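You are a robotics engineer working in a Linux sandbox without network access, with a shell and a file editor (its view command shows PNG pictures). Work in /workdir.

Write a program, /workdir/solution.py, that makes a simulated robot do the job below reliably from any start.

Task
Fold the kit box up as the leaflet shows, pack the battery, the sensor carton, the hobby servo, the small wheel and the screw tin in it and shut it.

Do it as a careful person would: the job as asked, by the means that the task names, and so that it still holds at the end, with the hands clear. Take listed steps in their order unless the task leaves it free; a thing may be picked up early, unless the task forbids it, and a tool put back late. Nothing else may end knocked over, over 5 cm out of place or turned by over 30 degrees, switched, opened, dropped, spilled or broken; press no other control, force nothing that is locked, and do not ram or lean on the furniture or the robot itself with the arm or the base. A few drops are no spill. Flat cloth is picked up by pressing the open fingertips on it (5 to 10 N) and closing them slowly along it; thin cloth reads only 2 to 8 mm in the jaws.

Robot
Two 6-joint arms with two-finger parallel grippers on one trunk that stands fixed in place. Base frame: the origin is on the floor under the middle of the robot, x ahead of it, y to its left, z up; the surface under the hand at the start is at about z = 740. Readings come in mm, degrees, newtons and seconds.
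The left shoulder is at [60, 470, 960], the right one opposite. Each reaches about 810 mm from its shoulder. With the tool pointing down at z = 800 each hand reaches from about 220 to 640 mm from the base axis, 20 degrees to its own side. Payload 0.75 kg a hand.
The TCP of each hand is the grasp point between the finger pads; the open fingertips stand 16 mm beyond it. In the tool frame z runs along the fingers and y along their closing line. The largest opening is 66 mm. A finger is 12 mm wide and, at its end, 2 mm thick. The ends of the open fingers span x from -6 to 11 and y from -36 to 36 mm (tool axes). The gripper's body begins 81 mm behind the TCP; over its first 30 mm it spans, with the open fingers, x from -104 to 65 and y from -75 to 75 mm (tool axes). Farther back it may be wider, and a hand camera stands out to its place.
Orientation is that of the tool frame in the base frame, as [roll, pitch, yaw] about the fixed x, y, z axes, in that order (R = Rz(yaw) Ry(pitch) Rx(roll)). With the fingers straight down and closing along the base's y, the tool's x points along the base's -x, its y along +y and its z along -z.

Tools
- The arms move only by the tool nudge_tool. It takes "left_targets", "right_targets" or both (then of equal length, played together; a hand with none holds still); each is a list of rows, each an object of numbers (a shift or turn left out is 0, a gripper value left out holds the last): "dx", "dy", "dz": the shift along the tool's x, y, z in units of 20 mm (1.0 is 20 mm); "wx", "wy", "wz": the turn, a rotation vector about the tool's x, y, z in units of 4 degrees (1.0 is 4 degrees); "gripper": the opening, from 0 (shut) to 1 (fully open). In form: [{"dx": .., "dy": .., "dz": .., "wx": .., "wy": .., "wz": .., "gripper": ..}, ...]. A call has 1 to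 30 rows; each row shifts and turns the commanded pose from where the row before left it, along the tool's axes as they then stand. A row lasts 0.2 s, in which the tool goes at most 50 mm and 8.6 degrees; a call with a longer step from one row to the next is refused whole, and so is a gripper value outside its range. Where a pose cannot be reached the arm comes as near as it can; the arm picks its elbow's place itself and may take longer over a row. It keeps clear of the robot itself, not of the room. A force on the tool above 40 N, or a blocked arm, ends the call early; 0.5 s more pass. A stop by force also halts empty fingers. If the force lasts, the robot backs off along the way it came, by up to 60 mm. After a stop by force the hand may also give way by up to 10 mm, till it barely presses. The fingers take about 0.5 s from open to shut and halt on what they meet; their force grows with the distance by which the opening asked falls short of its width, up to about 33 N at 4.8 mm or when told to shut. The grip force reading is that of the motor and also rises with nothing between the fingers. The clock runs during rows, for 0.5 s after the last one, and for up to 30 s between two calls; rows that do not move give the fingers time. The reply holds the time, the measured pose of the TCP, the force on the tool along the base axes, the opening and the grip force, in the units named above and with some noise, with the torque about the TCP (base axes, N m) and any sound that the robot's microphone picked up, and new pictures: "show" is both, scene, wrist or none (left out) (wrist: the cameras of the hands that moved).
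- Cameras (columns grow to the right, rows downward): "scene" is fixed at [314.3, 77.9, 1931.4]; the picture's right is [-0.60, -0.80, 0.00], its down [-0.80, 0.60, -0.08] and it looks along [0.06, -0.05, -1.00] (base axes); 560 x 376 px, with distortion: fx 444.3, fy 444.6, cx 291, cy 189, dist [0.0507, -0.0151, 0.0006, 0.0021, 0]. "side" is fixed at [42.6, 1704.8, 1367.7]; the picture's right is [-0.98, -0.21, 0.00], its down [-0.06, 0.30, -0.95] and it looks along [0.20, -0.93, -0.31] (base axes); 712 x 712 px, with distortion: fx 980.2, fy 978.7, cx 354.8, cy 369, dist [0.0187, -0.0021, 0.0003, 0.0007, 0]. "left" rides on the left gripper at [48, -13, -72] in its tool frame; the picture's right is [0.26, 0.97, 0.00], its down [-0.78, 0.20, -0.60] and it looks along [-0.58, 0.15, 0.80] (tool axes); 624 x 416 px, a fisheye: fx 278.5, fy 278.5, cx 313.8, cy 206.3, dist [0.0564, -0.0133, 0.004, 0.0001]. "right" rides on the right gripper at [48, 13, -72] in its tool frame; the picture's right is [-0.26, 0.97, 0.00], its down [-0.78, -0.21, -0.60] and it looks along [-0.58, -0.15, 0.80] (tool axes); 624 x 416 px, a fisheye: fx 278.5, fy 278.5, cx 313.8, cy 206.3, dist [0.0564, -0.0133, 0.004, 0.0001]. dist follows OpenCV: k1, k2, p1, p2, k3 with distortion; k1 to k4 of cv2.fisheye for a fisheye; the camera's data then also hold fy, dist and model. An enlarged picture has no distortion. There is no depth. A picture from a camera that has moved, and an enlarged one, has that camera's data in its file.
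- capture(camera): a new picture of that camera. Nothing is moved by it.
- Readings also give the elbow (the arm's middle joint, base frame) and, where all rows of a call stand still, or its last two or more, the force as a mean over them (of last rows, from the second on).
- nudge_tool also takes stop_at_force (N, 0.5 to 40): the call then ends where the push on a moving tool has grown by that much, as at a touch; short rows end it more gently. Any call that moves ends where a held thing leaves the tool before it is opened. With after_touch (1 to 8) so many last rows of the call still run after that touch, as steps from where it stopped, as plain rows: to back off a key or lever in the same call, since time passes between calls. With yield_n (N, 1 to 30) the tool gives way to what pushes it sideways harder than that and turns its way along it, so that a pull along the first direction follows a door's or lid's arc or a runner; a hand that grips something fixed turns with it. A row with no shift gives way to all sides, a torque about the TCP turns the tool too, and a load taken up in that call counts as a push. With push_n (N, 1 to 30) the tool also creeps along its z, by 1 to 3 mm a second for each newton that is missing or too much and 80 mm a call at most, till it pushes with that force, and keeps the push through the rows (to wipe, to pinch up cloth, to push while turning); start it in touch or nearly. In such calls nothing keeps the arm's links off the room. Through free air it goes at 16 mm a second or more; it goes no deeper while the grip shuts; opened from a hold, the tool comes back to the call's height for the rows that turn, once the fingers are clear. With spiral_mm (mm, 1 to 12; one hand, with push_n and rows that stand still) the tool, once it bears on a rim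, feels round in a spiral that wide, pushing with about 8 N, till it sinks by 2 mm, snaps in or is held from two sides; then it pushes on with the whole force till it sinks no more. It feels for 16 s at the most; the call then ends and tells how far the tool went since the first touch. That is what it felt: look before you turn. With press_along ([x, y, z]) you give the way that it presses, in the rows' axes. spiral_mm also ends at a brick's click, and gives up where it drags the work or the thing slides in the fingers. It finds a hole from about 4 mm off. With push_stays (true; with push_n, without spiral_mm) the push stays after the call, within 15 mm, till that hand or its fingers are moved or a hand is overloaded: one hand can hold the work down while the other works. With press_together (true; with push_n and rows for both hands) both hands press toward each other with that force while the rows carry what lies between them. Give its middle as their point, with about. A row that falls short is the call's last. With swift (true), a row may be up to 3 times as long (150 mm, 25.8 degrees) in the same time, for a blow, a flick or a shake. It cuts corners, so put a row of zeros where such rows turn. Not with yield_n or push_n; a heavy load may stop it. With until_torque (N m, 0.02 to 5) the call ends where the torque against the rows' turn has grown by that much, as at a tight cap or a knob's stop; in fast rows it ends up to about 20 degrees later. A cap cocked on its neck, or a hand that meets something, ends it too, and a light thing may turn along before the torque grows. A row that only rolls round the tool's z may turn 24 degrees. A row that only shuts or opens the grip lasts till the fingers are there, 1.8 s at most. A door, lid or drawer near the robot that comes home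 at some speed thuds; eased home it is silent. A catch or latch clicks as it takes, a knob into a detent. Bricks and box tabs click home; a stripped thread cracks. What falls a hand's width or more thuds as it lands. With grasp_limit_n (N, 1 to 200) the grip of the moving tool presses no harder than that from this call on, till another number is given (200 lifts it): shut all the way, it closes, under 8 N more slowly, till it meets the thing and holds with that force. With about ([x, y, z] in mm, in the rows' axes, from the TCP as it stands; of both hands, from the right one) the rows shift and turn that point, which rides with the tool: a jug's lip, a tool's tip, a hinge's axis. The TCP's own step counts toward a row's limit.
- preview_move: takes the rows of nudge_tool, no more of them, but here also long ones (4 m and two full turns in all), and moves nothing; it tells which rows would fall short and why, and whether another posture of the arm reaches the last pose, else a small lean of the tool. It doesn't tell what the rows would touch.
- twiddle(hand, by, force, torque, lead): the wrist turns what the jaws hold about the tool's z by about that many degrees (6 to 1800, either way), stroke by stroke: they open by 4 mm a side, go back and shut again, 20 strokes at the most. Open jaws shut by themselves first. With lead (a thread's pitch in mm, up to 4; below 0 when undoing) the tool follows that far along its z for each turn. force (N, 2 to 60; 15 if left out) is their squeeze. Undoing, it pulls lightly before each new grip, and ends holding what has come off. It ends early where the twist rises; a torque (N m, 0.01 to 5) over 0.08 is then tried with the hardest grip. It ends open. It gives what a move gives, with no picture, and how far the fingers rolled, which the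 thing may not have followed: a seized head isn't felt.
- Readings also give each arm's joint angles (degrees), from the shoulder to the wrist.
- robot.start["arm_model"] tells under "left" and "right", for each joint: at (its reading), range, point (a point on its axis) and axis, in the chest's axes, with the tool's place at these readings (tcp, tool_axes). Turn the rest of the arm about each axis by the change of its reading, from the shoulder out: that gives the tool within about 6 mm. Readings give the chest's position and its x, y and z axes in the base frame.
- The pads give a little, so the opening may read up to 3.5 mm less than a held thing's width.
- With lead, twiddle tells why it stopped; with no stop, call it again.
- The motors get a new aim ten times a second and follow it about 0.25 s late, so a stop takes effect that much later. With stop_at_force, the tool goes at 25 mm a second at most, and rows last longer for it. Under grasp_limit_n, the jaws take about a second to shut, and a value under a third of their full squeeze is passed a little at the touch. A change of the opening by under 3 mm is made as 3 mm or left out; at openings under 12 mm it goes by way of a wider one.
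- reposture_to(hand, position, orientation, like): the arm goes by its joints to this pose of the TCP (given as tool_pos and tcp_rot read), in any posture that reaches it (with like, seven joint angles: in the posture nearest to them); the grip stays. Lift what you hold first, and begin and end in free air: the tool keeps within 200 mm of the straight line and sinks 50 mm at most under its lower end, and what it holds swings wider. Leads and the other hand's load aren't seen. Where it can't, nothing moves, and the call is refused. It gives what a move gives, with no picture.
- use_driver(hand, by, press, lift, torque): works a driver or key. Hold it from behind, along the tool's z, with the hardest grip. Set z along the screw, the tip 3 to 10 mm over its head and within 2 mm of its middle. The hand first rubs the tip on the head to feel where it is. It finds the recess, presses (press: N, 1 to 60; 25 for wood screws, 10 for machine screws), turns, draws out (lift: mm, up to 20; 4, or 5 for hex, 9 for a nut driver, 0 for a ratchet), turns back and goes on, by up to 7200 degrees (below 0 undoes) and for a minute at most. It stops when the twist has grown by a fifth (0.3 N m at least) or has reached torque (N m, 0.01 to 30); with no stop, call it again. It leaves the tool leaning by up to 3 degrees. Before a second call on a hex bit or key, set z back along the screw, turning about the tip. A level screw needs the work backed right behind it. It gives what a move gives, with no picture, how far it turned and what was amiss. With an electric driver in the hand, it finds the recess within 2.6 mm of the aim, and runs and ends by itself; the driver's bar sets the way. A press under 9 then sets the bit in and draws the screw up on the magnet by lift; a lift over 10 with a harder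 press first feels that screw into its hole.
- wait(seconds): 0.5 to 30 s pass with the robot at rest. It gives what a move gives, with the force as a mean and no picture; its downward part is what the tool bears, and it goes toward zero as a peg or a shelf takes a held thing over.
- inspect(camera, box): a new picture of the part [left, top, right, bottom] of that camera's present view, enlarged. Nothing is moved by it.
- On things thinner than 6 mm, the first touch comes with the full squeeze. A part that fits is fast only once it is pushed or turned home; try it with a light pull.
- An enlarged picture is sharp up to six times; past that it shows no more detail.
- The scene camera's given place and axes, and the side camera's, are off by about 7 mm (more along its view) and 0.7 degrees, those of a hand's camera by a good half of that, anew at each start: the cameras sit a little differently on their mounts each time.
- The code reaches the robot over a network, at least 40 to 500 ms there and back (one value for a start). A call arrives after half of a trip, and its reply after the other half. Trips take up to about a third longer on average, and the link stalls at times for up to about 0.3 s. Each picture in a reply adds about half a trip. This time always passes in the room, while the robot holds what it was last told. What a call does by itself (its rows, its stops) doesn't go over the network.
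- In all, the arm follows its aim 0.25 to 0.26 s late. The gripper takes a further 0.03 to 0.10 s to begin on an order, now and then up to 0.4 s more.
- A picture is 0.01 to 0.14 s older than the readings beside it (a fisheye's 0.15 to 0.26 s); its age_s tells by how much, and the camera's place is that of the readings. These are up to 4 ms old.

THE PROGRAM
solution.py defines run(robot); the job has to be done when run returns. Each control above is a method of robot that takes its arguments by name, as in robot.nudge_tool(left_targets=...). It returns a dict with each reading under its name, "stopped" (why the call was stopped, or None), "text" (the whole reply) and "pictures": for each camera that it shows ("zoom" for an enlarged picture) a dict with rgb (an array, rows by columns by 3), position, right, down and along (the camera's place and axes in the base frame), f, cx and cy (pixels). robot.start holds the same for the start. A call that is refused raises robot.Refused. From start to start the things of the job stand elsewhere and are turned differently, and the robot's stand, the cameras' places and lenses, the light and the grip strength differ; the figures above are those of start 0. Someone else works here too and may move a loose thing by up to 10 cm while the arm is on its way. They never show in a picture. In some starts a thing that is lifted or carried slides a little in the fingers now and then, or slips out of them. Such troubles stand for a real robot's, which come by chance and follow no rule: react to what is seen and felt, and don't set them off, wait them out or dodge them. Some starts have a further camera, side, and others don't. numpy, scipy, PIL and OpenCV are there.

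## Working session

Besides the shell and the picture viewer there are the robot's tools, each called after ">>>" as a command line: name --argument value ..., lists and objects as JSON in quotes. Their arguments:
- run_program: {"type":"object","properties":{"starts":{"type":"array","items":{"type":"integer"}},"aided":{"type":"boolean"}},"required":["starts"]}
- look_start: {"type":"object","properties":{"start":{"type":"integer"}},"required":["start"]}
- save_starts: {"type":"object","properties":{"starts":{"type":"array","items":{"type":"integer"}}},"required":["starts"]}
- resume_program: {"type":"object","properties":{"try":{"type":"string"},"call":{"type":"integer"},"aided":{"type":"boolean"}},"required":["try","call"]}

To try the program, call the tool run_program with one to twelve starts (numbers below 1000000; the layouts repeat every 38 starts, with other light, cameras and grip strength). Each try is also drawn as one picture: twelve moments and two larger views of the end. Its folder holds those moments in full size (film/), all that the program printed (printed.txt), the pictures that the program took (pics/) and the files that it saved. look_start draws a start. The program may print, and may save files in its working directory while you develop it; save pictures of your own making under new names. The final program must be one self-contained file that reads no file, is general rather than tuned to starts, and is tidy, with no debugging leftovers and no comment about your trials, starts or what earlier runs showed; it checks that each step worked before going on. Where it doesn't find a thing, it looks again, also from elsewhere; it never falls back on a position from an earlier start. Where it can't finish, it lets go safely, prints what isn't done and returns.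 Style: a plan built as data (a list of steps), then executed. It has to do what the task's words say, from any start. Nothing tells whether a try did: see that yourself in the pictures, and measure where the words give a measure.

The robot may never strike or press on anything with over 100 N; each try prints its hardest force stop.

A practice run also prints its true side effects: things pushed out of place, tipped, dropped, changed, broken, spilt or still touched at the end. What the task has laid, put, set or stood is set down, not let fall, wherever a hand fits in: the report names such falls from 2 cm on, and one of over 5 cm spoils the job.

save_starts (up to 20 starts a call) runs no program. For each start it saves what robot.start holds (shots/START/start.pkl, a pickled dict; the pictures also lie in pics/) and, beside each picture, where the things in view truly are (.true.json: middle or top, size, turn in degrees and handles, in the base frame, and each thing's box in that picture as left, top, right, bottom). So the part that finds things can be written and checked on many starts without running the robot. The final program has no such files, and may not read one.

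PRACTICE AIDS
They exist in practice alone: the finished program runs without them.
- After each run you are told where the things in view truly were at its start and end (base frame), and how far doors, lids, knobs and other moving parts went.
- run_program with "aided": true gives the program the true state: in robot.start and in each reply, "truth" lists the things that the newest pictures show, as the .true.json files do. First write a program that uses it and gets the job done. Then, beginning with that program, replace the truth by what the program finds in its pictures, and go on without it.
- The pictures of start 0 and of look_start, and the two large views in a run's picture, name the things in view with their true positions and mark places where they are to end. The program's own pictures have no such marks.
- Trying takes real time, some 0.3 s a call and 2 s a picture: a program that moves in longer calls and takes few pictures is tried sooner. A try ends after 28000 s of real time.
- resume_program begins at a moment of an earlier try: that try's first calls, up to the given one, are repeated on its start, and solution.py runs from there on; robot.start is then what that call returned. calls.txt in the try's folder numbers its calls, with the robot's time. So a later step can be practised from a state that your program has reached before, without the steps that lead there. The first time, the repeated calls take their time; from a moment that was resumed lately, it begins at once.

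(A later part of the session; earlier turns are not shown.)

```bash
cd /workdir && cat src/h_job.py | head -420
```

```text
# ---------------------------------------------------------------- the job

NEAR, FAR = 1, -1
FRONT, BACK = -1, 1
GRIP_HEIGHT = 4.5                              # of the fingertips over what a thing stands on
WORK_ROOM = mirrored([(60, -228), (162, -140), (162, 200), (138, 315), (75, 382)])
TOP = ((-150, -700), (900, 750))               # corners of the region in which things are looked for


def distance_to(points, hull):
    """How far points lie outside the convex hull of other points, seen from above."""
    hull = cv2.convexHull(np.float32(hull)[:, :2].copy())
    return -np.array([cv2.pointPolygonTest(hull, (float(p[0]), float(p[1])), True) for p in points])


def footprint(box):
    return box.point(np.vstack(box.outlines()))


def between(box, at, n):
    """The box at n + 1 even steps from where it is to another place."""
    way = np.r_[at[:2] - box.at[:2], wrap(at[2] - box.at[2])]
    return [box.moved(box.at + t * way) for t in np.linspace(0, 1, n + 1)]


class Job:
    """The steps. Each begins by looking at how things stand, so that it can be done again after a mishap."""

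    def __init__(self, robot):
        self.hands = Hands(robot)
        self.items = {item.name: item for item in make_items()}
        self.box = Box(0, 0, 0)
        self.holds = {}                        # where a hand is pinning the box down
        self.scene = None                      # the scene camera's corrected place and axes
        self.table = None                      # which cells of TOP were seen to be bare table
        self.near = 1                          # the sign of the box's x on the robot's side
        self.front, self.rear = self.hands.arms
        self.work_x = 0.

    # -- moving and looking

    def move(self, arm, ways, height=None, **options):
        """Plays ways with one hand, braced by the other if that holds the box; with a height, travels there first."""
        ways = ways if isinstance(ways, list) else [ways]
        self.holds.pop(arm, None)
        if height is not None:
            ways = arm.route(ways[0], height) + ways[1:]
        options.setdefault('brace', next(iter(self.holds), None) if any(w.push[:2].any() for w in ways) else None)
        self.hands.move({arm: ways}, **options)

    def view(self, arm, way=None, height=110):
        """A picture from a hand's camera, taken at a way."""
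        if way is None:
            return View(self.hands.call('capture', camera=arm.name)['pictures'][arm.name]).ride_on(arm)
        self.move(arm, arm.eased(Way(way.p, way.R, OPENING, dwell=1)), height, show='wrist')
        return View(self.hands.reply['pictures'][arm.name]).ride_on(arm)

    def vantage(self, y, z=130, tilt=20, camera=None):
        """A way from which a hand at one end of the box looks along it."""
        return Way(self.box.point(0, y, z), lean(self.box, (0, np.sign(y)), tilt, camera or (0, np.sign(y))))

    def look(self, arm, way=None, creases=(), folds=None, height=110):
        """Finds the box and the angles of some creases anew; returns how well the best of the folds fits."""
        view = self.view(arm, way, height)
        eye, tried = (view.p, view.R), []
        for shift in ((0, 0), (22, 0), (-22, 0), (0, 22), (0, -22)):
            box, score = self.box.moved(self.box.at + (*shift, 0)), 0
            view.p, view.R = eye
            share = track(box, view, creases)
            if folds:
                score = scan(box, view, folds)
                share = track(box, view, creases, (6, 4, 2.5))
            tried.append((share, score, box))
            if share > .65:
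                break
        share, score, box = max(tried, key=lambda t: t[0])
        if share < .5:
            raise Failed('the box is not where it was')
        self.box.at, self.box.fold = box.at, box.fold
        return score

    def gauge(self, arm, name, angles, ways, others=()):
        """Measures a crease from the first of these ways that shows it well."""
        for way in ways:
            if self.look(arm, way, (name, *others), [{name: a} for a in angles], 80) >= 8:
                return self.box.fold[name]
        raise Failed('a panel cannot be made out')

    def overview(self):
        """Takes both hands aside for a picture from the scene camera."""
        self.holds.clear()
        for arm in self.hands.arms:
            self.hands.swing(arm, vec(150, arm.side * 230, 1030), aim(-Z, -Y * arm.side), arm.home)
        view = View(self.hands.call('capture', camera='scene')['pictures']['scene'])
        view.p, view.R = self.scene or (view.p, view.R)
        return view

    def hold(self, arm, at, R, force=22):
        """Pins the box down at a point with the shut fingertips."""
        if self.holds.get(arm) == at:
            return
        p = self.box.point(at)
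        R = arm.eased(Way(p + Z * 60, R)).R
        self.move(arm, [touching(p + Z * 60, R), touching(p + Z * 6, R, step=25), touching(p, R, force, step=1.5)], 100)
        if abs(arm.tip()[2] - arm.goal[0][2]) > 7:
            raise Failed('the %s hand did not land on the box' % arm.name)
        self.holds[arm] = at

    def hold_floor(self, arm, y, x=0, force=22):
        end = FRONT if arm is self.front else BACK
        self.hold(arm, (x, y, CARD), lean(self.box, (0, end), 20, (0, -end)), force)

    def let_go(self):
        """Opens what is gripped and lifts both hands clear."""
        self.holds.clear()
        for arm in self.hands.arms:
            for _ in range(2):
                p, R = arm.pose()
                grip = min(OPENING, arm.width + 14) if arm.width > 1.5 else 0
                try:
                    if p[2] < TABLE + 140:
                        self.move(arm, [Way(p + Z, R, grip, step=.5, dwell=2), Way(p + Z * 30, R, step=8),
                                        arm.eased(Way(vec(*p[:2], TABLE + 150), R))])
                    break
                except Failed:
                    continue

    def find_again(self):
        """Looks for the box all over the table."""
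        if self.scene is None:
            return
        view = self.overview()
        box = self.box.moved(self.box.at)
        if find_box(view, box, box.at[2] + np.arange(-40, 41, 2.)) > .4 and np.linalg.norm(box.at - self.box.at) > 14:
            self.box.at = box.at

    # -- finding things

    def survey(self):
        """Finds the blank, calibrates both arms against it, and finds the things."""
        for arm in self.hands.arms:
            arm.forget()
        scene = self.overview()
        if find_box(scene, self.box, np.arange(0, 360, 2.)) < .45:
            raise Failed('the blank is not in sight')
        self.calibrate()
        fit_view(scene, self.box, (8, 5, 3, 2), (8, .8))
        self.scene = scene.p, scene.R
        self.near = 1 if cosd(self.box.at[2]) < 0 else -1
        self.front, self.rear = self.hands.arms[::self.near]
        self.work_x = np.clip(self.box.point(0, 83, 0)[0], 372, 410)
        self.search(list(self.items.values()), scene)

    def calibrate(self):
        hands, box, sights = self.hands, self.box, []
        middle = vec(385, np.clip(box.point(0, 83, 0)[1], -40, 40), TABLE)
        for arm in hands.arms:
            hands.swing(arm, vec(330, arm.side * 250, 960), aim(-Z, -X), arm.home)
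        for x, y, z, turn, ahead, aside in ((-10, 130, 190, -20, 0, 0), (30, 150, 110, -80, -10, 0),
                                            (-40, 190, 70, -80, 0, -15), (-60, 170, 90, -20, 15, -10),
                                            (20, 170, 70, 40, -15, 5), (-20, 150, 90, 80, 0, 5)):
            hands.move({arm: Way(middle + vec(x, arm.side * y, z),
                                 aim(vec(sind(ahead), arm.side * sind(aside), -1), rot(Z * arm.side * turn) @ -X),
                                 OPENING, dwell=1) for arm in hands.arms}, show='wrist')
            first = not sights
            for arm in hands.arms:
                view = View(hands.reply['pictures'][arm.name]).ride_on(arm)
                if first:
                    arm.mount = fit_mount([view])
                tried = []
                for shift in ((0, 0), (25, 0), (-25, 0), (0, 25), (0, -25))[:5 if first else 1]:
                    view.place()
                    view.p = view.p + (*shift, 0)
                    tried.append(fit_view(view, box, (30, 20, 12, 6, 3, 2), (15, 4)))
                sights.append(max(tried, key=lambda sight: sight.count))
            if first:
                calibrate(box, sights)
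        for arm in hands.arms:
            arm.mount = fit_mount([sight.view for sight in sights if sight.view.arm is arm])
        seen = [sight for sight in sights if sight.count >= 35]
        if len(seen) < len(sights) - 2 or calibrate(box, seen) > 1.3:
            raise Failed('the pictures of the blank do not agree')

    def search(self, items, scene):
        """Looks for things all over the table: with the scene camera, then with the hands' from several places."""
        def scour(view):
            for item in items:
                at, score = item.find(view, *TOP)
                if score > max(item.score, item.sure):
                    item.at, item.score = at, score
            bare = Plan(view, *TOP, 10., 0).maps['table'] > .6
            self.table = bare if self.table is None else self.table | bare

        for item in items:
            item.score = 0.
        scour(scene)
        for x, y, turn in ((300, 380, 0), (330, 300, 60), (400, 420, -50), (400, 200, 0)):
            ways = {arm: Way(vec(x, arm.side * y, 990), aim(-Z, rot(Z * arm.side * turn) @ -X), OPENING, dwell=1)
                    for arm in self.hands.arms}
            self.hands.move({arm: arm.route(way, 150) for arm, way in ways.items()}, show='wrist')
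            for arm in self.hands.arms:
                scour(View(self.hands.reply['pictures'][arm.name]).ride_on(arm))
            if all(item.score for item in items):
                return

    def nearest(self, p):
        return self.hands.left if p[1] > 0 else self.hands.right

    def spot(self, item):
        """Looks closely at where a thing was, and all over the table if it is not there. Returns the hand for it."""
        for _ in range(2):
            if item.at is not None:
                arm = self.nearest(item.at)
                out = vec(*(item.at - arm.points[1])[:2], 0)
                over = vec(*item.at[:2], TABLE) - unit(out) * max(0, np.linalg.norm(out) - 540)
                for height, turn in ((110, 0), (190, 80)):
                    view = self.view(arm, Way(over + Z * height, aim(-Z, rot(Z * turn) @ -out)))
                    at, score = item.find(view, item.at[:2] - 160, item.at[:2] + 160)
                    if score > max(.6, item.sure):
                        item.at = at
                        return arm
            self.search([item], self.overview())
        raise Failed('the %s is not in sight' % item.name)

    # -- handling things

    def free_place(self, item, arm, keep_out):
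        """The nearest bare place for a thing within easy reach, outside some outlines."""
        bare = cv2.erode(np.uint8(self.table), np.ones((2 * int((item.radius + 10) / 10) + 1,) * 2, np.uint8))
        places = np.argwhere(bare) * 10. + TOP[0]
        places = places[np.abs(np.linalg.norm(places - arm.points[1][:2], axis=1) - 380) < 170]
        places = places[(places[:, 0] > self.work_x - 150) & (places[:, 1] * arm.side > 0)]
        for other in self.items.values():
            if other is not item and other.at is not None:
                places = places[np.linalg.norm(places - other.at[:2], axis=1) > item.radius + other.radius + 22]
        for outline in keep_out:
            places = places[distance_to(places, outline) > item.radius + 20]
        if not len(places):
            raise Failed('there is no room for the ' + item.name)
        return vec(*places[np.linalg.norm(places - item.at[:2], axis=1).argmin()], TABLE)

    def rake(self, item, arm, to):
        """Draws a thing that is too far off for an upright hand nearer, with the fingertips on its top."""
        p, to = vec(*item.at[:2], TABLE + 20), to + Z * 20
        R = arm.eased(Way(p + unit(p - to) * 8, aim(-Z, arm.points[1] - p))).R
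        pull = unit(to - p) * 4 - Z * 9
        end = touching(to, R)
        self.move(arm, [arm.eased(touching(p - unit(p - to) * 30 + Z * 60, R)), touching(p + Z * 20, R, step=15),
                        touching(p + Z * 5, R, step=8), touching(p, R, 9, step=1.5, dwell=1),
                        Way(end.p, R, push=pull, step=10), Way(end.p + Z * 40, R, step=8)], 100)
        item.at[:2] = to[:2]

    def grip_axes(self, item, arm):
        """Tool axes for taking a thing: across it, or for a round one where the fingers have most room."""
        inward = unit(vec(*(arm.points[1] - item.at)[:2], 0))
        if item.period:
            along = rot(Z * item.at[2]) @ X
            return aim(-Z, along * np.sign(along @ inward + 1e-9))

        def room(R):
            tips = item.at[:2] + np.outer((1, -1), R[:2, 1]) * (item.width / 2 + 14)
            gaps = [np.linalg.norm(tips - other.at[:2], axis=1).min() - other.radius
                    for other in self.items.values() if other is not item and other.at is not None]
            return min(20, distance_to(tips, footprint(self.box)).min(), *gaps)
        return max((aim(-Z, rot(Z * turn) @ inward) for turn in (0, 30, -30, 60, -60, 90)), key=room)

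    def grasp(self, item):
        """Takes a thing; returns the hand and the thing's middle on its underside in tool axes."""
        arm = self.spot(item)
        if np.linalg.norm((item.at - arm.points[1])[:2]) > 592:
            self.rake(item, arm, self.free_place(item, arm, [footprint(self.box)]))
            arm = self.spot(item)
        for _ in range(3):
            was, R = item.at, self.grip_axes(item, arm)
            view = self.view(arm, Way(vec(*was[:2], TABLE + 65), R), 65)
            at, score = item.find(view, was[:2] - 150, was[:2] + 150)
            if score < max(.6, item.sure):
                raise Failed('the %s is no longer where it was' % item.name)
            item.at = at
            if np.linalg.norm((at - was)[:2]) < 12:
                break
        R = self.grip_axes(item, arm) if item.period else R
        middle = vec(*item.at[:2], TABLE)
        p = middle + rot(Z * item.at[2]) @ X * item.grasp + Z * GRIP_HEIGHT
        self.move(arm, [Way(p + Z * 30, R, min(OPENING, item.width + 22)), Way(p, R, step=8)], step=20)
        if arm.tip()[2] - p[2] > 6:
            raise Failed('a finger came down on the ' + item.name)
        self.move(arm, Way(p, R, 0, dwell=5), grasp_limit_n=25)
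        if abs(arm.width + 1.5 - item.width) > 5:
            raise Failed('the %s is not properly in the fingers' % item.name)
        return arm, R.T @ (middle - p)

    def carry(self, item, arm, offset, to, R, before_setting_down=None):
        """Carries a gripped thing low, rising only to pass over the box, and sets it down."""
        (p0, R0), p1 = arm.pose(), to - R @ offset
        turn, steps = Z * (arm.heading(p1, R) - arm.heading(p0, R0)), np.linspace(0, 1, 9)
        path = p0 + np.outer(steps, p1 - p0)
        heights = np.interp(distance_to(path, footprint(self.box)) - item.radius, (25, 90), (HIGH + 23, 36))
        try:
            self.move(arm, [Way(p0 + Z * 12, R0, step=6)] + [
                arm.eased(Way(vec(*p[:2], TABLE + h), rot(turn * t) @ R0)) for p, h, t in zip(path, heights, steps)], step=25)
            if before_setting_down:
                to, R = before_setting_down()
                p1 = to - R @ offset
            self.move(arm, [arm.eased(Way(vec(*p1[:2], TABLE + heights[-1]), R)), Way(p1 + Z * 10, R, step=12),
                            Way(p1 - Z, R, push=-3 * Z, step=3)])
            if abs(arm.width + 1.5 - item.width) > 6:
                raise Failed('the %s slipped from the fingers' % item.name)
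        except Failed:
            item.at[:2] = arm.tip()[:2]
            self.put_back(arm, p0, R0, item)
            raise
        self.move(arm, [Way(p1, R, min(OPENING, item.width + 10), dwell=3), Way(p1 + Z * 25, R, step=8),
                        arm.eased(Way(vec(*p1[:2], TABLE + 95), R))], step=20)
        item.at = vec(*to[:2], item.at[2])

    def put_back(self, arm, p, R, item):
        """Sets a thing that is still in the fingers down where it was taken."""
        if arm.width > item.width / 2:
            self.move(arm, [Way(p + Z * 30, R), Way(p, R, step=5)], HIGH + 23)
            item.at[:2] = p[:2]

    # -- the steps

    def work_place(self, y):
        return vec(self.work_x, self.near * y, 90 + 90 * self.near)

    def clear(self, y):
        """Moves the things that lie where the blank and the fingers will pass."""
        sweep = between(self.box, self.work_place(y), 4)
        keep_out = [np.vstack([footprint(box) for box in sweep]), sweep[-1].point(np.c_[WORK_ROOM, np.zeros(len(WORK_ROOM))])]

        def in_the_way(item):
            return any(distance_to([item.at], outline)[0] < item.radius + 4 for outline in keep_out)

        for item in self.items.values():
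            if item.at is not None and in_the_way(item):
                arm = self.spot(item)
                if in_the_way(item):
                    arm, offset = self.grasp(item)
                    self.carry(item, arm, offset, self.free_place(item, arm, keep_out), arm.goal[1])

    def slide(self, y):
        """Drags the box with both hands until it lies square to the robot with its floor at this y."""
        box, goal = self.box, self.work_place(y)
        for _ in range(4):
            self.look(self.rear, self.vantage(250, 150, 10))
            shift, turn = np.linalg.norm((goal - box.at)[:2]), abs(wrap(goal[2] - box.at[2]))
            if shift < 12 and turn < 3:
                return
            self.hold_floor(self.front, -35, force=12)
            self.hold(self.rear, (0, 230, CARD), lean(box, (0, 1), 8, (0, 1)), 12)
            sweep, paths = between(box, goal, 2 + int((shift + 4 * turn) / 9)), {}
            for arm in self.hands.arms:
                p, R = arm.goal
                P = [b.point(box.local(p)) for b in sweep]
                paths[arm] = [arm.eased(Way(a, b.R @ box.R.T @ R, push=5 * unit(d) - 12 * Z))
                              for a, b, d in zip(P, sweep, np.gradient(P, axis=0))]
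                paths[arm].append(Way(P[-1], paths[arm][-1].R, push=-12 * Z, dwell=1))
            box.at = goal.copy()
            self.hands.move(paths)
        raise Failed('the box does not follow the hands')

    def pinch(self, arm, cut, width, rest, turn):
        self.move(arm, pinch_ways(cut, width, rest, turn)[0], 60, step=15)
        u, z = cut.finger(arm, -1)
        if abs(z - CARD) > 7:
            raise Failed('the finger did not land beside the crease')
        self.move(arm, pinch_ways(cut, width, rest, turn, -u)[1], step=15, grasp_limit_n=12)
        arm.nudge = arm.nudge + Z * (CARD - z)

    def fold_panel(self, arm, pin, name, cut, size, most, press, least, ears=()):
        """Starts a panel's crease by pinching, then bends it to most, until it stays at least at an angle."""
        box = self.box
        for _ in range(8):
            ways = [cut().way(u, 105, 0, 0) for u in ((8, -55) if box.fold[name] < 50 else (-55, 8))]
            for way in ways:
                way.p = way.p + cut().camera * 20
            angle = self.gauge(arm, name, np.arange(0, 125, 4.), ways, ears if box.fold[name] > 50 else ())
            if angle >= least:
                return
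            self.hold_floor(self.front if arm is self.rear else self.rear, *pin)
            if angle < 16:
                self.pinch(arm, cut(), size[0], max(0, angle), 32)
                box.fold[name] += 9
                continue
            bend, back = bend_ways(cut(), *size, angle, most - 3 * bool(press), press)
            self.move(arm, bend, 70)
            for _ in range(4):
                short = most - cut().bent(arm)
                if short < 1.5:
                    break
                last = bend[-1]
                last.p, last.step, last.dwell = last.p + cut().v(*polar(min(short, 8) * .66, most + 90)), 2, 3
                self.move(arm, last)
            self.hands.call('wait', seconds=6)
            self.move(arm, back)
            box.fold.update({name: KEEPS * most, **{ear: -40 for ear in ears}})
        raise Failed('the crease does not keep its fold')

    def fold_side(self, which):
        s = which * self.near
        self.fold_panel(self.front, (52, -32 * s), ('side', s),
                        lambda: Cut(self.box, (s * SIDE, -50), (s, 0), (0, -1), 12 if which == NEAR else 15),
                        (51.7, 186), 153, 8, 84, (('front ear', s), ('back ear', s)))

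    def fold_wing(self, which):
        s = which * self.near
        self.fold_panel(self.rear, (168, -44 * s), ('wing', s),
                        lambda: Cut(self.box, (s * WING, 278), (s, 0), (0, 1), 12 if which == NEAR else 4),
                        (44.4, 169), 160, 2, 94)

    def fold_flap(self):
        self.fold_panel(self.rear, (162, 0), 'flap', lambda: Cut(self.box, (0, LID_END), (0, 1), (self.near, 0)),
                        (43.4, 163), 112, 0, 52)

    def fold_ear(self, end, which):
        box, s = self.box, which * self.near
```

```bash
cd /workdir && sed -n 420,630p src/h_job.py
```

```text
        box, s = self.box, which * self.near
        name = ('front ear' if end == FRONT else 'back ear', s)
        arm, holder, pin = (self.front, self.rear, 60) if end == FRONT else (self.rear, self.front, -35)
        for _ in range(3):
            ways = [self.vantage(end * 150), self.vantage(end * 190, 150)]
            angle = self.gauge(arm, name, np.arange(-72, 116, 5.), ways, [('side', s)] if end == FRONT else ())
            if angle > 80:
                return
            self.hold_floor(holder, pin)
            bend, back = ear_ways(box, s, end, angle)
            self.move(arm, bend, 80, step=20)
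            self.hands.call('wait', seconds=5)
            self.move(arm, back, step=20)
            box.fold[name] = 87
        raise Failed('the ear does not stay in')

    def square_sides(self):
        """Sets both sides upright, so that the inner wall will pass between them."""
        sides = ('side', 1), ('side', -1)
        for _ in range(3):
            self.look(self.front, self.vantage(-150), (*sides, ('front ear', 1), ('front ear', -1)))
            leaning = [s for _, s in sides if self.box.fold['side', s] < 87]
            if not leaning:
                return
            self.hold_floor(self.rear, 60)
            for s in leaning:
                self.move(self.front, square_ways(Cut(self.box, (s * SIDE, -55), (s, 0), (0, -1), 15)), 75, step=20)
                self.box.fold['side', s] = 90

    def front_cut(self, y=END):
        return Cut(self.box, (0, -y), (0, -1), (self.near, 0))

    def gauge_front(self):
        """Measures the front wall's angle and the sum of the two creases above it."""
        fold = self.box.fold
        if fold['front'] < 20:
            self.gauge(self.front, 'inner', np.arange(0, 50, 4.), [self.front_cut().way(70, 110, 0, 0)], ['front'])
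        else:
            folds = [{'front': a, 'top': .2 * b + b * b / 800, 'inner': .8 * b - b * b / 800}
                     for a in range(20, 92, 5) for b in range(10, 181, 10)]
            self.look(self.front, self.front_cut().way(60, 130, 0, 0), ('front', 'inner'), folds, 130)
        return fold['front'], fold['top'] + fold['inner']

    def raise_front(self):
        for _ in range(6):
            front, over = self.gauge_front()
            if front > 30:
                return
            self.hold_floor(self.rear, 74)
            if over < 9:
                self.pinch(self.front, self.front_cut(ROLL), 50.1, max(0, over), 40)
                self.box.fold['inner'] = 14
            else:
                self.move(self.front, raise_ways(self.front_cut(), 50 * sind(over) + 109 * sind(front)), 60, step=20)
                self.box.fold.update(front=46, top=4, inner=15)
        raise Failed('the front wall does not stay up')

    def lock_front(self):
        """Rolls the inner wall over the ears and presses the double wall until its tabs click into the floor."""
        box, arm, clicks = self.box, self.front, self.hands.clicks
        for _ in range(3):
            front, over = self.gauge_front()
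            self.hold_floor(self.rear, 74)
            if front < 80 or over < 160:
                cut = self.front_cut()
                self.move(arm, roll_ways(cut, front, over), 130, step=15, grasp_limit_n=200)
                self.move(arm, shear_ways(cut, *cut.finger(arm, -1)))
                p, R = arm.pose()
                self.move(arm, [Way(p, R, 40, dwell=2), Way(p + Z * 60, R)], step=15)
                box.fold.update(front=90, top=75, inner=105)
                front, over = self.gauge_front()
            for x in (0, 45, -45) if front >= 80 and over >= 160 else ():
                p, R = box.point(x, -89.5, HIGH + 1), lean(box, (0, 0), 0, (self.near, 0))
                self.move(arm, [Way(p + Z * 30, R, 0), Way(p + Z * 6, R, step=8, dwell=1), Way(p, R, push=-12 * Z, step=1.5),
                                Way(p, R, push=-24 * Z, dwell=5), Way(p + Z * 3, R, step=1), Way(p + Z * 30, R)], 80)
                if self.hands.clicks >= clicks + 2:
                    box.fold.update({'front': 90, 'top': 84, 'inner': 96, ('side', 1): 89, ('side', -1): 89,
                                     ('front ear', 1): 90, ('front ear', -1): 90})
                    self.look(arm, self.vantage(-150))
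                    return
        raise Failed('the tabs did not click')

    def slot(self, item, arm):
        """Where a thing goes in the box, and the tool axes for setting it there."""
        away, left, across = item.slot
        camera = (0, -self.near * arm.side) if across else (self.near, 0)
        return self.box.point(-self.near * away, 4.5 - self.near * left, CARD), lean(self.box, (0, 0), 0, camera)

    def pack(self, name):
        """One hand puts a thing in its place while the other watches the box."""
        item = self.items[name]
        if item.at is None:
            self.spot(item)
        for arm in self.hands.arms:
            if arm is not self.nearest(item.at) or arm in self.holds:
                self.look(arm, self.vantage(300 if arm is self.rear else -260, 150, 10))
        arm, offset = self.grasp(item)

        def slot_now():
            self.look(self.rear if arm is self.front else self.front)
            return self.slot(item, arm)

        self.carry(item, arm, offset, *self.slot(item, arm), slot_now)

    def gauge_lid(self):
        """Measures the back wall's and the lid's angles."""
        fold = self.box.fold
        if fold['back'] < 25:
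            folds = [{'back': a * 2 / 3, 'lid': a / 3} for a in np.arange(0, 40, 1.5)]
            self.look(self.rear, self.vantage(340, 150, 10), ['back'], folds)
        else:
            folds = [{'back': a, 'lid': b} for a in range(10, 91, 5) for b in range(0, 91, 3)]
            self.look(self.front, self.vantage(-200, 200), ['back', 'lid'], folds, 220)
        return fold['back'], fold['lid']

    def shut(self):
        """Brings the back wall and the lid over, tucks the flap in behind the front wall and presses the lid home."""
        box, front, rear = self.box, self.front, self.rear

        def hold_wall():
            self.hold(front, (0, -90, HIGH), lean(box, (0, -1), 35, (0, 1)), 24)

        self.look(front, self.vantage(-120, 140, 25, (0, 1)))
        rest = self.gauge_lid()
        for _ in range(2):
            if sum(rest) < 4:
                hold_wall()
                grasp, lift, back = loosen_ways(box, self.near)
                self.move(rear, grasp, 80, grasp_limit_n=10)
                self.move(rear, lift)
                self.hands.call('wait', seconds=6)
                self.move(rear, back)
                box.fold.update(back=4, lid=2)
                rest = self.gauge_lid()
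        hold_wall()
        over, down = lid_ways(box, self.near, rest)
        box.fold.update(back=55, lid=35)
        self.move(rear, over, 110, step=20)

        tuck, (p, R) = tuck_ways(box, self.near, box.fold['flap']), front.pose()
        self.move(front, [Way(p + Z, R, step=.5), Way(p + box.R @ vec(0, -14, 6), R, step=6),
                          Way(box.point(0, -135, 85), R), Way(box.point(0, -150, 95), tuck[0].R)], step=20)
        self.move(rear, down)
        self.move(front, tuck, step=15)
        (p, R), (q, S) = front.pose(), rear.pose()
        self.hands.move({rear: Way(q + box.R @ vec(0, -3, -11), S, push=box.R @ vec(0, -5, -8), step=2, dwell=2),
                         front: [Way(p, R, push=front.push, dwell=3), Way(p + box.R @ vec(0, -16, 3), R, step=3)]})

        p, R = box.point(0, -58, HIGH + 1), lean(box, (0, -1), 15, (self.near, 0))
        self.move(front, [Way(box.point(0, -100, 100), R), Way(p + Z * 44, R), Way(p + Z * 24, R, step=10),
                          Way(p, R, push=-3 * Z, step=4), Way(p, R, push=-16 * Z, dwell=4)], step=15)
        if front.tip()[2] - p[2] > 10:
            raise Failed('the flap is not behind the front wall')
        self.hands.call('wait', seconds=8)
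        q, S = rear.pose()
        self.move(rear, [Way(q + box.R @ vec(0, 4, 4), S, step=2), Way(q + box.R @ vec(0, 30, 80), S, step=15),
                         self.vantage(250, 150)])
        box.fold.update(back=90, lid=89, flap=90)
        if self.gauge_lid()[1] < 84:
            raise Failed('the lid does not stay down')


PLAN = [('find the blank and the things', Job.survey),
        ('make room around the blank', Job.clear, 50),
        ('slide the blank between the hands', Job.slide, 50),
        ('fold up the near side', Job.fold_side, NEAR),
        ('fold up the far side', Job.fold_side, FAR),
        ('fold in the far front ear', Job.fold_ear, FRONT, FAR),
        ('fold in the near front ear', Job.fold_ear, FRONT, NEAR),
        ('set the sides upright', Job.square_sides),
        ('fold up the front wall', Job.raise_front),
        ('fold down the inner wall', Job.lock_front),
        ('fold in the far back ear', Job.fold_ear, BACK, FAR),
        ('fold in the near back ear', Job.fold_ear, BACK, NEAR),
        ('slide the lid between the hands', Job.slide, 140),
        ('fold up the near wing', Job.fold_wing, NEAR),
        ('fold up the far wing', Job.fold_wing, FAR),
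        ('fold up the flap', Job.fold_flap),
        ('slide the box between the hands', Job.slide, 10),
        *[('pack the ' + item.name, Job.pack, item.name) for item in make_items()],
        ('shut the lid', Job.shut)]
TRIES = 4


def attempt(job, label, step, *arguments):
    """Does one step; after a mishap, lets go, finds the box again and tries anew."""
    for tried in range(TRIES):
        try:
            if tried:
                job.find_again()
            step(job, *arguments)
            return True
        except (Failed, job.hands.robot.Refused) as trouble:
            print('Trouble trying to %s: %s' % (label, trouble))
            job.let_go()
    return False


def run(robot):
    job = Job(robot)
    for done, step in enumerate(PLAN):
        if not attempt(job, *step):
            print('Not done: ' + '; '.join(label for label, *_ in PLAN[done:]))
            return
    job.let_go()
    print('The box is folded, packed and shut.')
```

```bash
cd /workdir && cat src/a_geom.py src/b_arm.py
```

```text
import numpy as np
import cv2
from scipy.optimize import least_squares
from scipy.spatial.transform import Rotation

TABLE = 740.0
X, Y, Z = np.eye(3)


class Failed(Exception):
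    """A step did not work and could not be put right."""


def vec(*a):
    return np.array(a, float)


def unit(v):
    v = np.asarray(v, float)
    return v / (np.linalg.norm(v, axis=-1, keepdims=True) + 1e-12)


def rot(w):
    """Rotation matrix of a rotation vector in degrees."""
    return cv2.Rodrigues(np.radians(np.asarray(w, float)))[0]


def rotvec(R):
    return Rotation.from_matrix(R).as_rotvec(degrees=True)


def nearest_rotation(A):
    u, _, v = np.linalg.svd(np.asarray(A, float))
    return u @ v


def sind(a):
    return np.sin(np.radians(a))


def cosd(a):
    return np.cos(np.radians(a))


def wrap(a, period=360.0):
    return (a + period / 2) % period - period / 2


def aim(fingers, camera):
    """Tool axes with the fingers along one direction and the camera on the side of another."""
    z = unit(fingers)
    x = unit(camera - np.dot(camera, z) * z)
    return np.column_stack([x, np.cross(z, x), z])


# ---------------------------------------------------------------- the arms

JOINTS = [0, 1, 3, 4, 5, 6]
TIP = vec(3.3, 0, 16.5)                        # middle of the shut fingertips, tool axes
OPENING = 66.0
LINK_KG = vec(.8, .35, .4, .12, .65)
SAG = vec(0, .155, .125, .5, .3, 0)            # degrees that a joint gives per N m of weight
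BAND = vec(.08, .08, .25, .14, .2, .14)        # degrees that a joint trails its aim ...
BAND_LOAD = vec(0, .09, .055, 0, 0, 0)         # ... and more per N m that it bears
GIVE = vec(.78, .18, .23, .65, .3, 3.)         # degrees per N m of push
WRIST = vec(3.4, 0, 216.2)                     # from the wrist to the fingertips, tool axes
STRETCH = 592.0                                # the wrist's farthest easy distance from the shoulder


class Way:
    """A point of a path: fingertip place, tool axes, opening (mm) and push (N)."""

    def __init__(self, p, R, grip=None, push=(0, 0, 0), step=None, dwell=0):
        self.p, self.R, self.grip, self.push = np.array(p, float), R, grip, np.array(push, float)
        self.step, self.dwell = step, dwell


class Arm:
    """Kinematics of one arm, as the motors read it and as calibrated against the blank."""

    def __init__(self, name, start):
        self.name = name
        self.side = 1 if name == 'left' else -1
        model = start['arm_model'][name]
        chest, axes = np.array(start['chest position']), np.array(start['chest axes']).T
        self.home = np.array(model['at'])[JOINTS]
        self.limits = np.array(model['range'])[JOINTS]
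        self.points = np.array(model['point'])[JOINTS] @ axes.T + chest
        self.axes = unit(np.array(model['axis'])[JOINTS] @ axes.T)
        self.tool = axes @ nearest_rotation(np.array(model['tool_axes']).T)
        self.tip0 = axes @ model['tcp'] + chest + self.tool @ TIP
        self.forget()
        self.read(start)
        self.aimed = self.q + self.lead(self.q, np.zeros(6))
        self.trend = np.zeros(6)
        self.push = np.zeros(3)
        self.grip = self.width
        self.goal = self.pose()

    def forget(self):
        """Drops the calibration."""
        self.offset, self.droop, self.shift = np.zeros(6), np.zeros(6), np.zeros(3)
        self.mount, self.nudge = np.zeros(6), np.zeros(3)

    def chain(self, q):
        """Fingertip, tool axes, and a point and the direction of each joint's axis."""
        R, t, P, A = np.eye(3), np.zeros(3), np.empty((6, 3)), np.empty((6, 3))
        for i in range(6):
            P[i], A[i] = R @ self.points[i] + t, R @ self.axes[i]
            D = rot(A[i] * (q[i] - self.home[i]))
            R, t = D @ R, D @ (t - P[i]) + P[i]
        return R @ self.tip0 + t, R @ self.tool, P, A

    def weight(self, q):
        """Torque of the arm's own weight on each joint, N m."""
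        p, R, P, A = self.chain(q)
        mids = np.vstack([(P[1:5] + P[2:6]) / 2, p + R @ vec(-18, 0, -116)])
        borne = np.triu(np.ones((6, 5)), -1) * LINK_KG * 9.81e-3
        arm = (borne[:, :, None] * (mids[None] - P[:, None])).sum(1)
        return A[:, 1] * arm[:, 0] - A[:, 0] * arm[:, 1]

    def fk(self, q, true=True):
        if not true:
            return self.chain(q)[:2]
        p, R = self.chain(q + self.offset + self.droop * self.weight(q))[:2]
        return p + self.shift + self.nudge, R

    def ik(self, p, R, q, true=True):
        """Joint angles for a pose, found from q on; None if it is out of reach."""
        q = np.array(q, float)
        for _ in range(25):
            p0, R0 = self.fk(q, true)
            miss = np.r_[p - p0, np.radians(rotvec(R @ R0.T)) * 200]
            if np.abs(miss).max() < .03:
                return q
            tip, _, P, A = self.chain(q)
            J = np.r_[np.cross(A, tip - P).T, A.T * 200]
            step = np.degrees(J.T @ np.linalg.solve(J @ J.T + np.eye(6), miss))
            q += step * min(1, 25 / np.abs(step).max())
        return None

    def lead(self, q, trend, push=np.zeros(3)):
        """How far the aim must lie beyond q to make up for weight, friction and a push."""
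        load = self.weight(q)
        tip, _, P, A = self.chain(q)
        torque = np.cross(A, tip - P) @ push / 1000
        return -SAG * load + (BAND + BAND_LOAD * np.abs(load)) * trend + GIVE * torque

    def give(self):
        """How far the fingertips yield to a force: a matrix in mm per N."""
        tip, _, P, A = self.chain(self.q)
        J = np.cross(A, tip - P)
        return J.T @ (np.radians(GIVE)[:, None] * J) / 1000

    def read(self, reply):
        R = Rotation.from_euler('xyz', reply[self.name + '_tcp_rot'], degrees=True).as_matrix()
        self.reading = np.array(reply[self.name + '_tool_pos'], float), R
        q = np.array(reply[self.name + '_joint angles'])[JOINTS]
        fine = self.ik(self.reading[0] + R @ TIP, R, q, true=False)
        self.q = fine if fine is not None and np.abs(fine - q).max() < 1.5 else q
        self.width = reply[self.name + '_gripper_width']
        self.force = np.array(reply.get(self.name + '_mean force', reply[self.name + '_force']), float)

    def pose(self):
        return self.fk(self.q)

    def tip(self):
        return self.pose()[0]

    def stations(self, ways, step):
        """Cuts a path into rows: joint angles, opening and push for each."""
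        (p0, R0), q, grip, push = self.pose(), self.q, self.grip, self.push
        out = []
        for way in ways:
            turn = rotvec(way.R @ R0.T)
            stride = way.step or step
            n = int(np.ceil(max(np.linalg.norm(way.p - p0) / stride,
                                np.linalg.norm(turn) / min(6.5, stride * .6), 1e-3)))
            grip = grip if way.grip is None else way.grip
            for t in np.arange(1, n + 1) / n:
                nxt = self.ik(p0 + t * (way.p - p0), rot(turn * t) @ R0, q)
                if nxt is None or not self.allowed(nxt) or np.abs(nxt - q).max() > 30:
                    raise Failed('the %s arm cannot reach %s' % (self.name, np.round(way.p)))
                q = nxt
                out.append((q, grip, push + t * (way.push - push)))
            out += [out[-1]] * way.dwell
            p0, R0, push = way.p, way.R, way.push
        return out

    def eased(self, way):
        """The way itself, or if that is too far, with the hand leaning back toward the shoulder."""
        axis = np.cross(unit((way.p - self.points[1]) * (1, 1, 0)), Z)
        for angle in range(0, 50, 3):
            R = rot(axis * angle) @ way.R
            wrist = way.p - R @ WRIST - self.points[1]
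            far = np.linalg.norm(wrist)
            if far < STRETCH and np.degrees(np.arccos(wrist[2] / far) - np.arccos(far / 606)) < 75:
                break
        return Way(way.p, R, way.grip, way.push, way.step, way.dwell)

    def heading(self, p, R):
        """The compass angle of the hand's camera, counted on from the shoulder's side as the wrist turns."""
        inward = np.degrees(np.arctan2(*(p - self.points[1])[1::-1])) + 180
        return inward + wrap(np.degrees(np.arctan2(R[1, 0], R[0, 0])) - inward)

    def route(self, way, height):
        """Ways up, across at a height above the table and down to a way, turning as the wrist allows."""
        p, R = self.pose()
        top = max(TABLE + height, min(p[2], way.p[2]))
        up = [Way(p + Z, R, step=.5)] if self.push.any() else []
        up += [self.eased(Way(vec(*p[:2], top), R))] if p[2] < top - 8 else []
        down = [self.eased(Way(vec(*way.p[:2], top), way.R, way.grip))] if way.p[2] < top - 8 else []
        try:
            self.stations(up + down + [way], 40)
        except Failed:
            middle = vec(*(p + way.p)[:2] / 2, top)
            up.append(self.eased(Way(middle, aim(-Z, self.points[1] - middle))))
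        return up + down + [way]

    def allowed(self, q):
        return bool(np.all(q > self.limits[:, 0] + 3) and np.all(q < self.limits[:, 1] - 3))

    def row_to(self, aimed, grip):
        """The row that takes the commanded pose to these joint angles, or as far as a row goes."""
        (p0, R0), (p1, R1) = self.fk(self.aimed, False), self.fk(aimed, False)
        shift, turn = R0.T @ (p1 - R1 @ TIP - p0 + R0 @ TIP), rotvec(R0.T @ R1)
        over = max(np.linalg.norm(shift) / 49, np.linalg.norm(turn) / 8.4)
        if over > 1:
            return self.row_to(self.aimed + (aimed - self.aimed) * .95 / over, grip)
        self.aimed, self.grip = aimed, grip
        values = np.r_[shift / 20, turn / 4, np.clip(grip / OPENING, 0, 1)]
        return dict(zip(('dx', 'dy', 'dz', 'wx', 'wy', 'wz', 'gripper'), map(float, values)))


class Hands:
    """Moves the two arms along paths of their true fingertips."""

    def __init__(self, robot):
        self.robot = robot
        self.left, self.right = Arm('left', robot.start), Arm('right', robot.start)
        self.arms = self.left, self.right
        self.reply, self.clicks = robot.start, 0

    def call(self, tool, **args):
        reply = getattr(self.robot, tool)(**args)
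        if 'left_tool_pos' in reply:
            self.reply = reply
            self.clicks += str(reply.get('heard')).count('click')
            for arm in self.arms:
                arm.read(reply)
        return reply

    def play(self, tracks, **options):
        """Plays lists of stations."""
        n = max(map(len, tracks.values()))
        last = {arm: arm.q for arm in tracks}
        for first in range(0, n, 30):
            rows = {}
            for arm, track in tracks.items():
                rows[arm.name + '_targets'] = mine = []
                for i in range(first, min(n, first + 30)):
                    q, grip, arm.push = track[min(i, len(track) - 1)]
                    arm.trend = np.clip(arm.trend + (q - last[arm]) / .1, -1, 1)
                    mine.append(arm.row_to(q + arm.lead(q, arm.trend, arm.push), grip))
                    last[arm] = q
            extra = {k: v for k, v in options.items() if k != 'show' or first + 30 >= n}
            reply = self.call('nudge_tool', **rows, **extra)
            if reply['stopped'] or any('out of reach' in key for key in reply):
                for arm in tracks:
                    arm.trend, arm.push = np.zeros(6), np.zeros(3)
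                    arm.aimed = arm.q + arm.lead(arm.q, arm.trend)
                raise Failed(reply['stopped'] or 'a hand fell short of its way')

    def move(self, paths, step=35, brace=None, **options):
        """paths: for each arm a Way or a list of them; step: mm a row; brace: a hand that pushes against them."""
        paths = {arm: ways if isinstance(ways, list) else [ways] for arm, ways in paths.items()}
        tracks = {arm: arm.stations(ways, step) for arm, ways in paths.items()}
        if brace:
            track, = tracks.values()
            tracks[brace] = [(brace.q, brace.grip, vec(*-.6 * push[:2], brace.push[2])) for _, _, push in track]
        for arm, ways in paths.items():
            arm.goal = ways[-1].p, ways[-1].R
        self.play(tracks, **options)

    def settle(self, *arms, within=1.0):
        """Takes out what is left between free hands and their goals."""
        for _ in range(3):
            rows = {}
            for arm in arms:
                miss = arm.ik(*arm.goal, arm.q)
                if miss is None or np.linalg.norm(arm.goal[0] - arm.tip()) < within:
                    continue
                want, miss = miss, miss - arm.q
                far = np.abs(miss) > .06
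                same = np.sign(miss) == np.sign(arm.trend)
                arm.trend = np.where(far, np.sign(miss), arm.trend)
                aimed = np.where(same, arm.aimed + miss, want + arm.lead(want, arm.trend))
                rows[arm.name + '_targets'] = [arm.row_to(np.where(far, aimed, arm.aimed), arm.grip), {'dx': 0.}]
            if not rows:
                return
            self.call('nudge_tool', **rows)

    def swing(self, arm, p, R, like):
        """Goes by the joints to a pose in the posture near 'like'; the commanded pose is then exactly known."""
        q = arm.ik(p, R, like)
        if q is None or not arm.allowed(q):
            raise Failed('the %s arm cannot reach %s' % (arm.name, np.round(p)))
        arm.trend, arm.push = np.sign(q - arm.q), np.zeros(3)
        aimed = q + arm.lead(q, arm.trend)
        tip, axes = arm.fk(aimed, False)
        self.call('reposture_to', hand=arm.name, position=list(map(float, tip - axes @ TIP)),
                  orientation=list(map(float, Rotation.from_matrix(axes).as_euler('xyz', degrees=True))),
                  like=list(map(float, np.insert(aimed, 2, 0))))
        arm.aimed, arm.goal = aimed, (np.array(p, float), R)
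```

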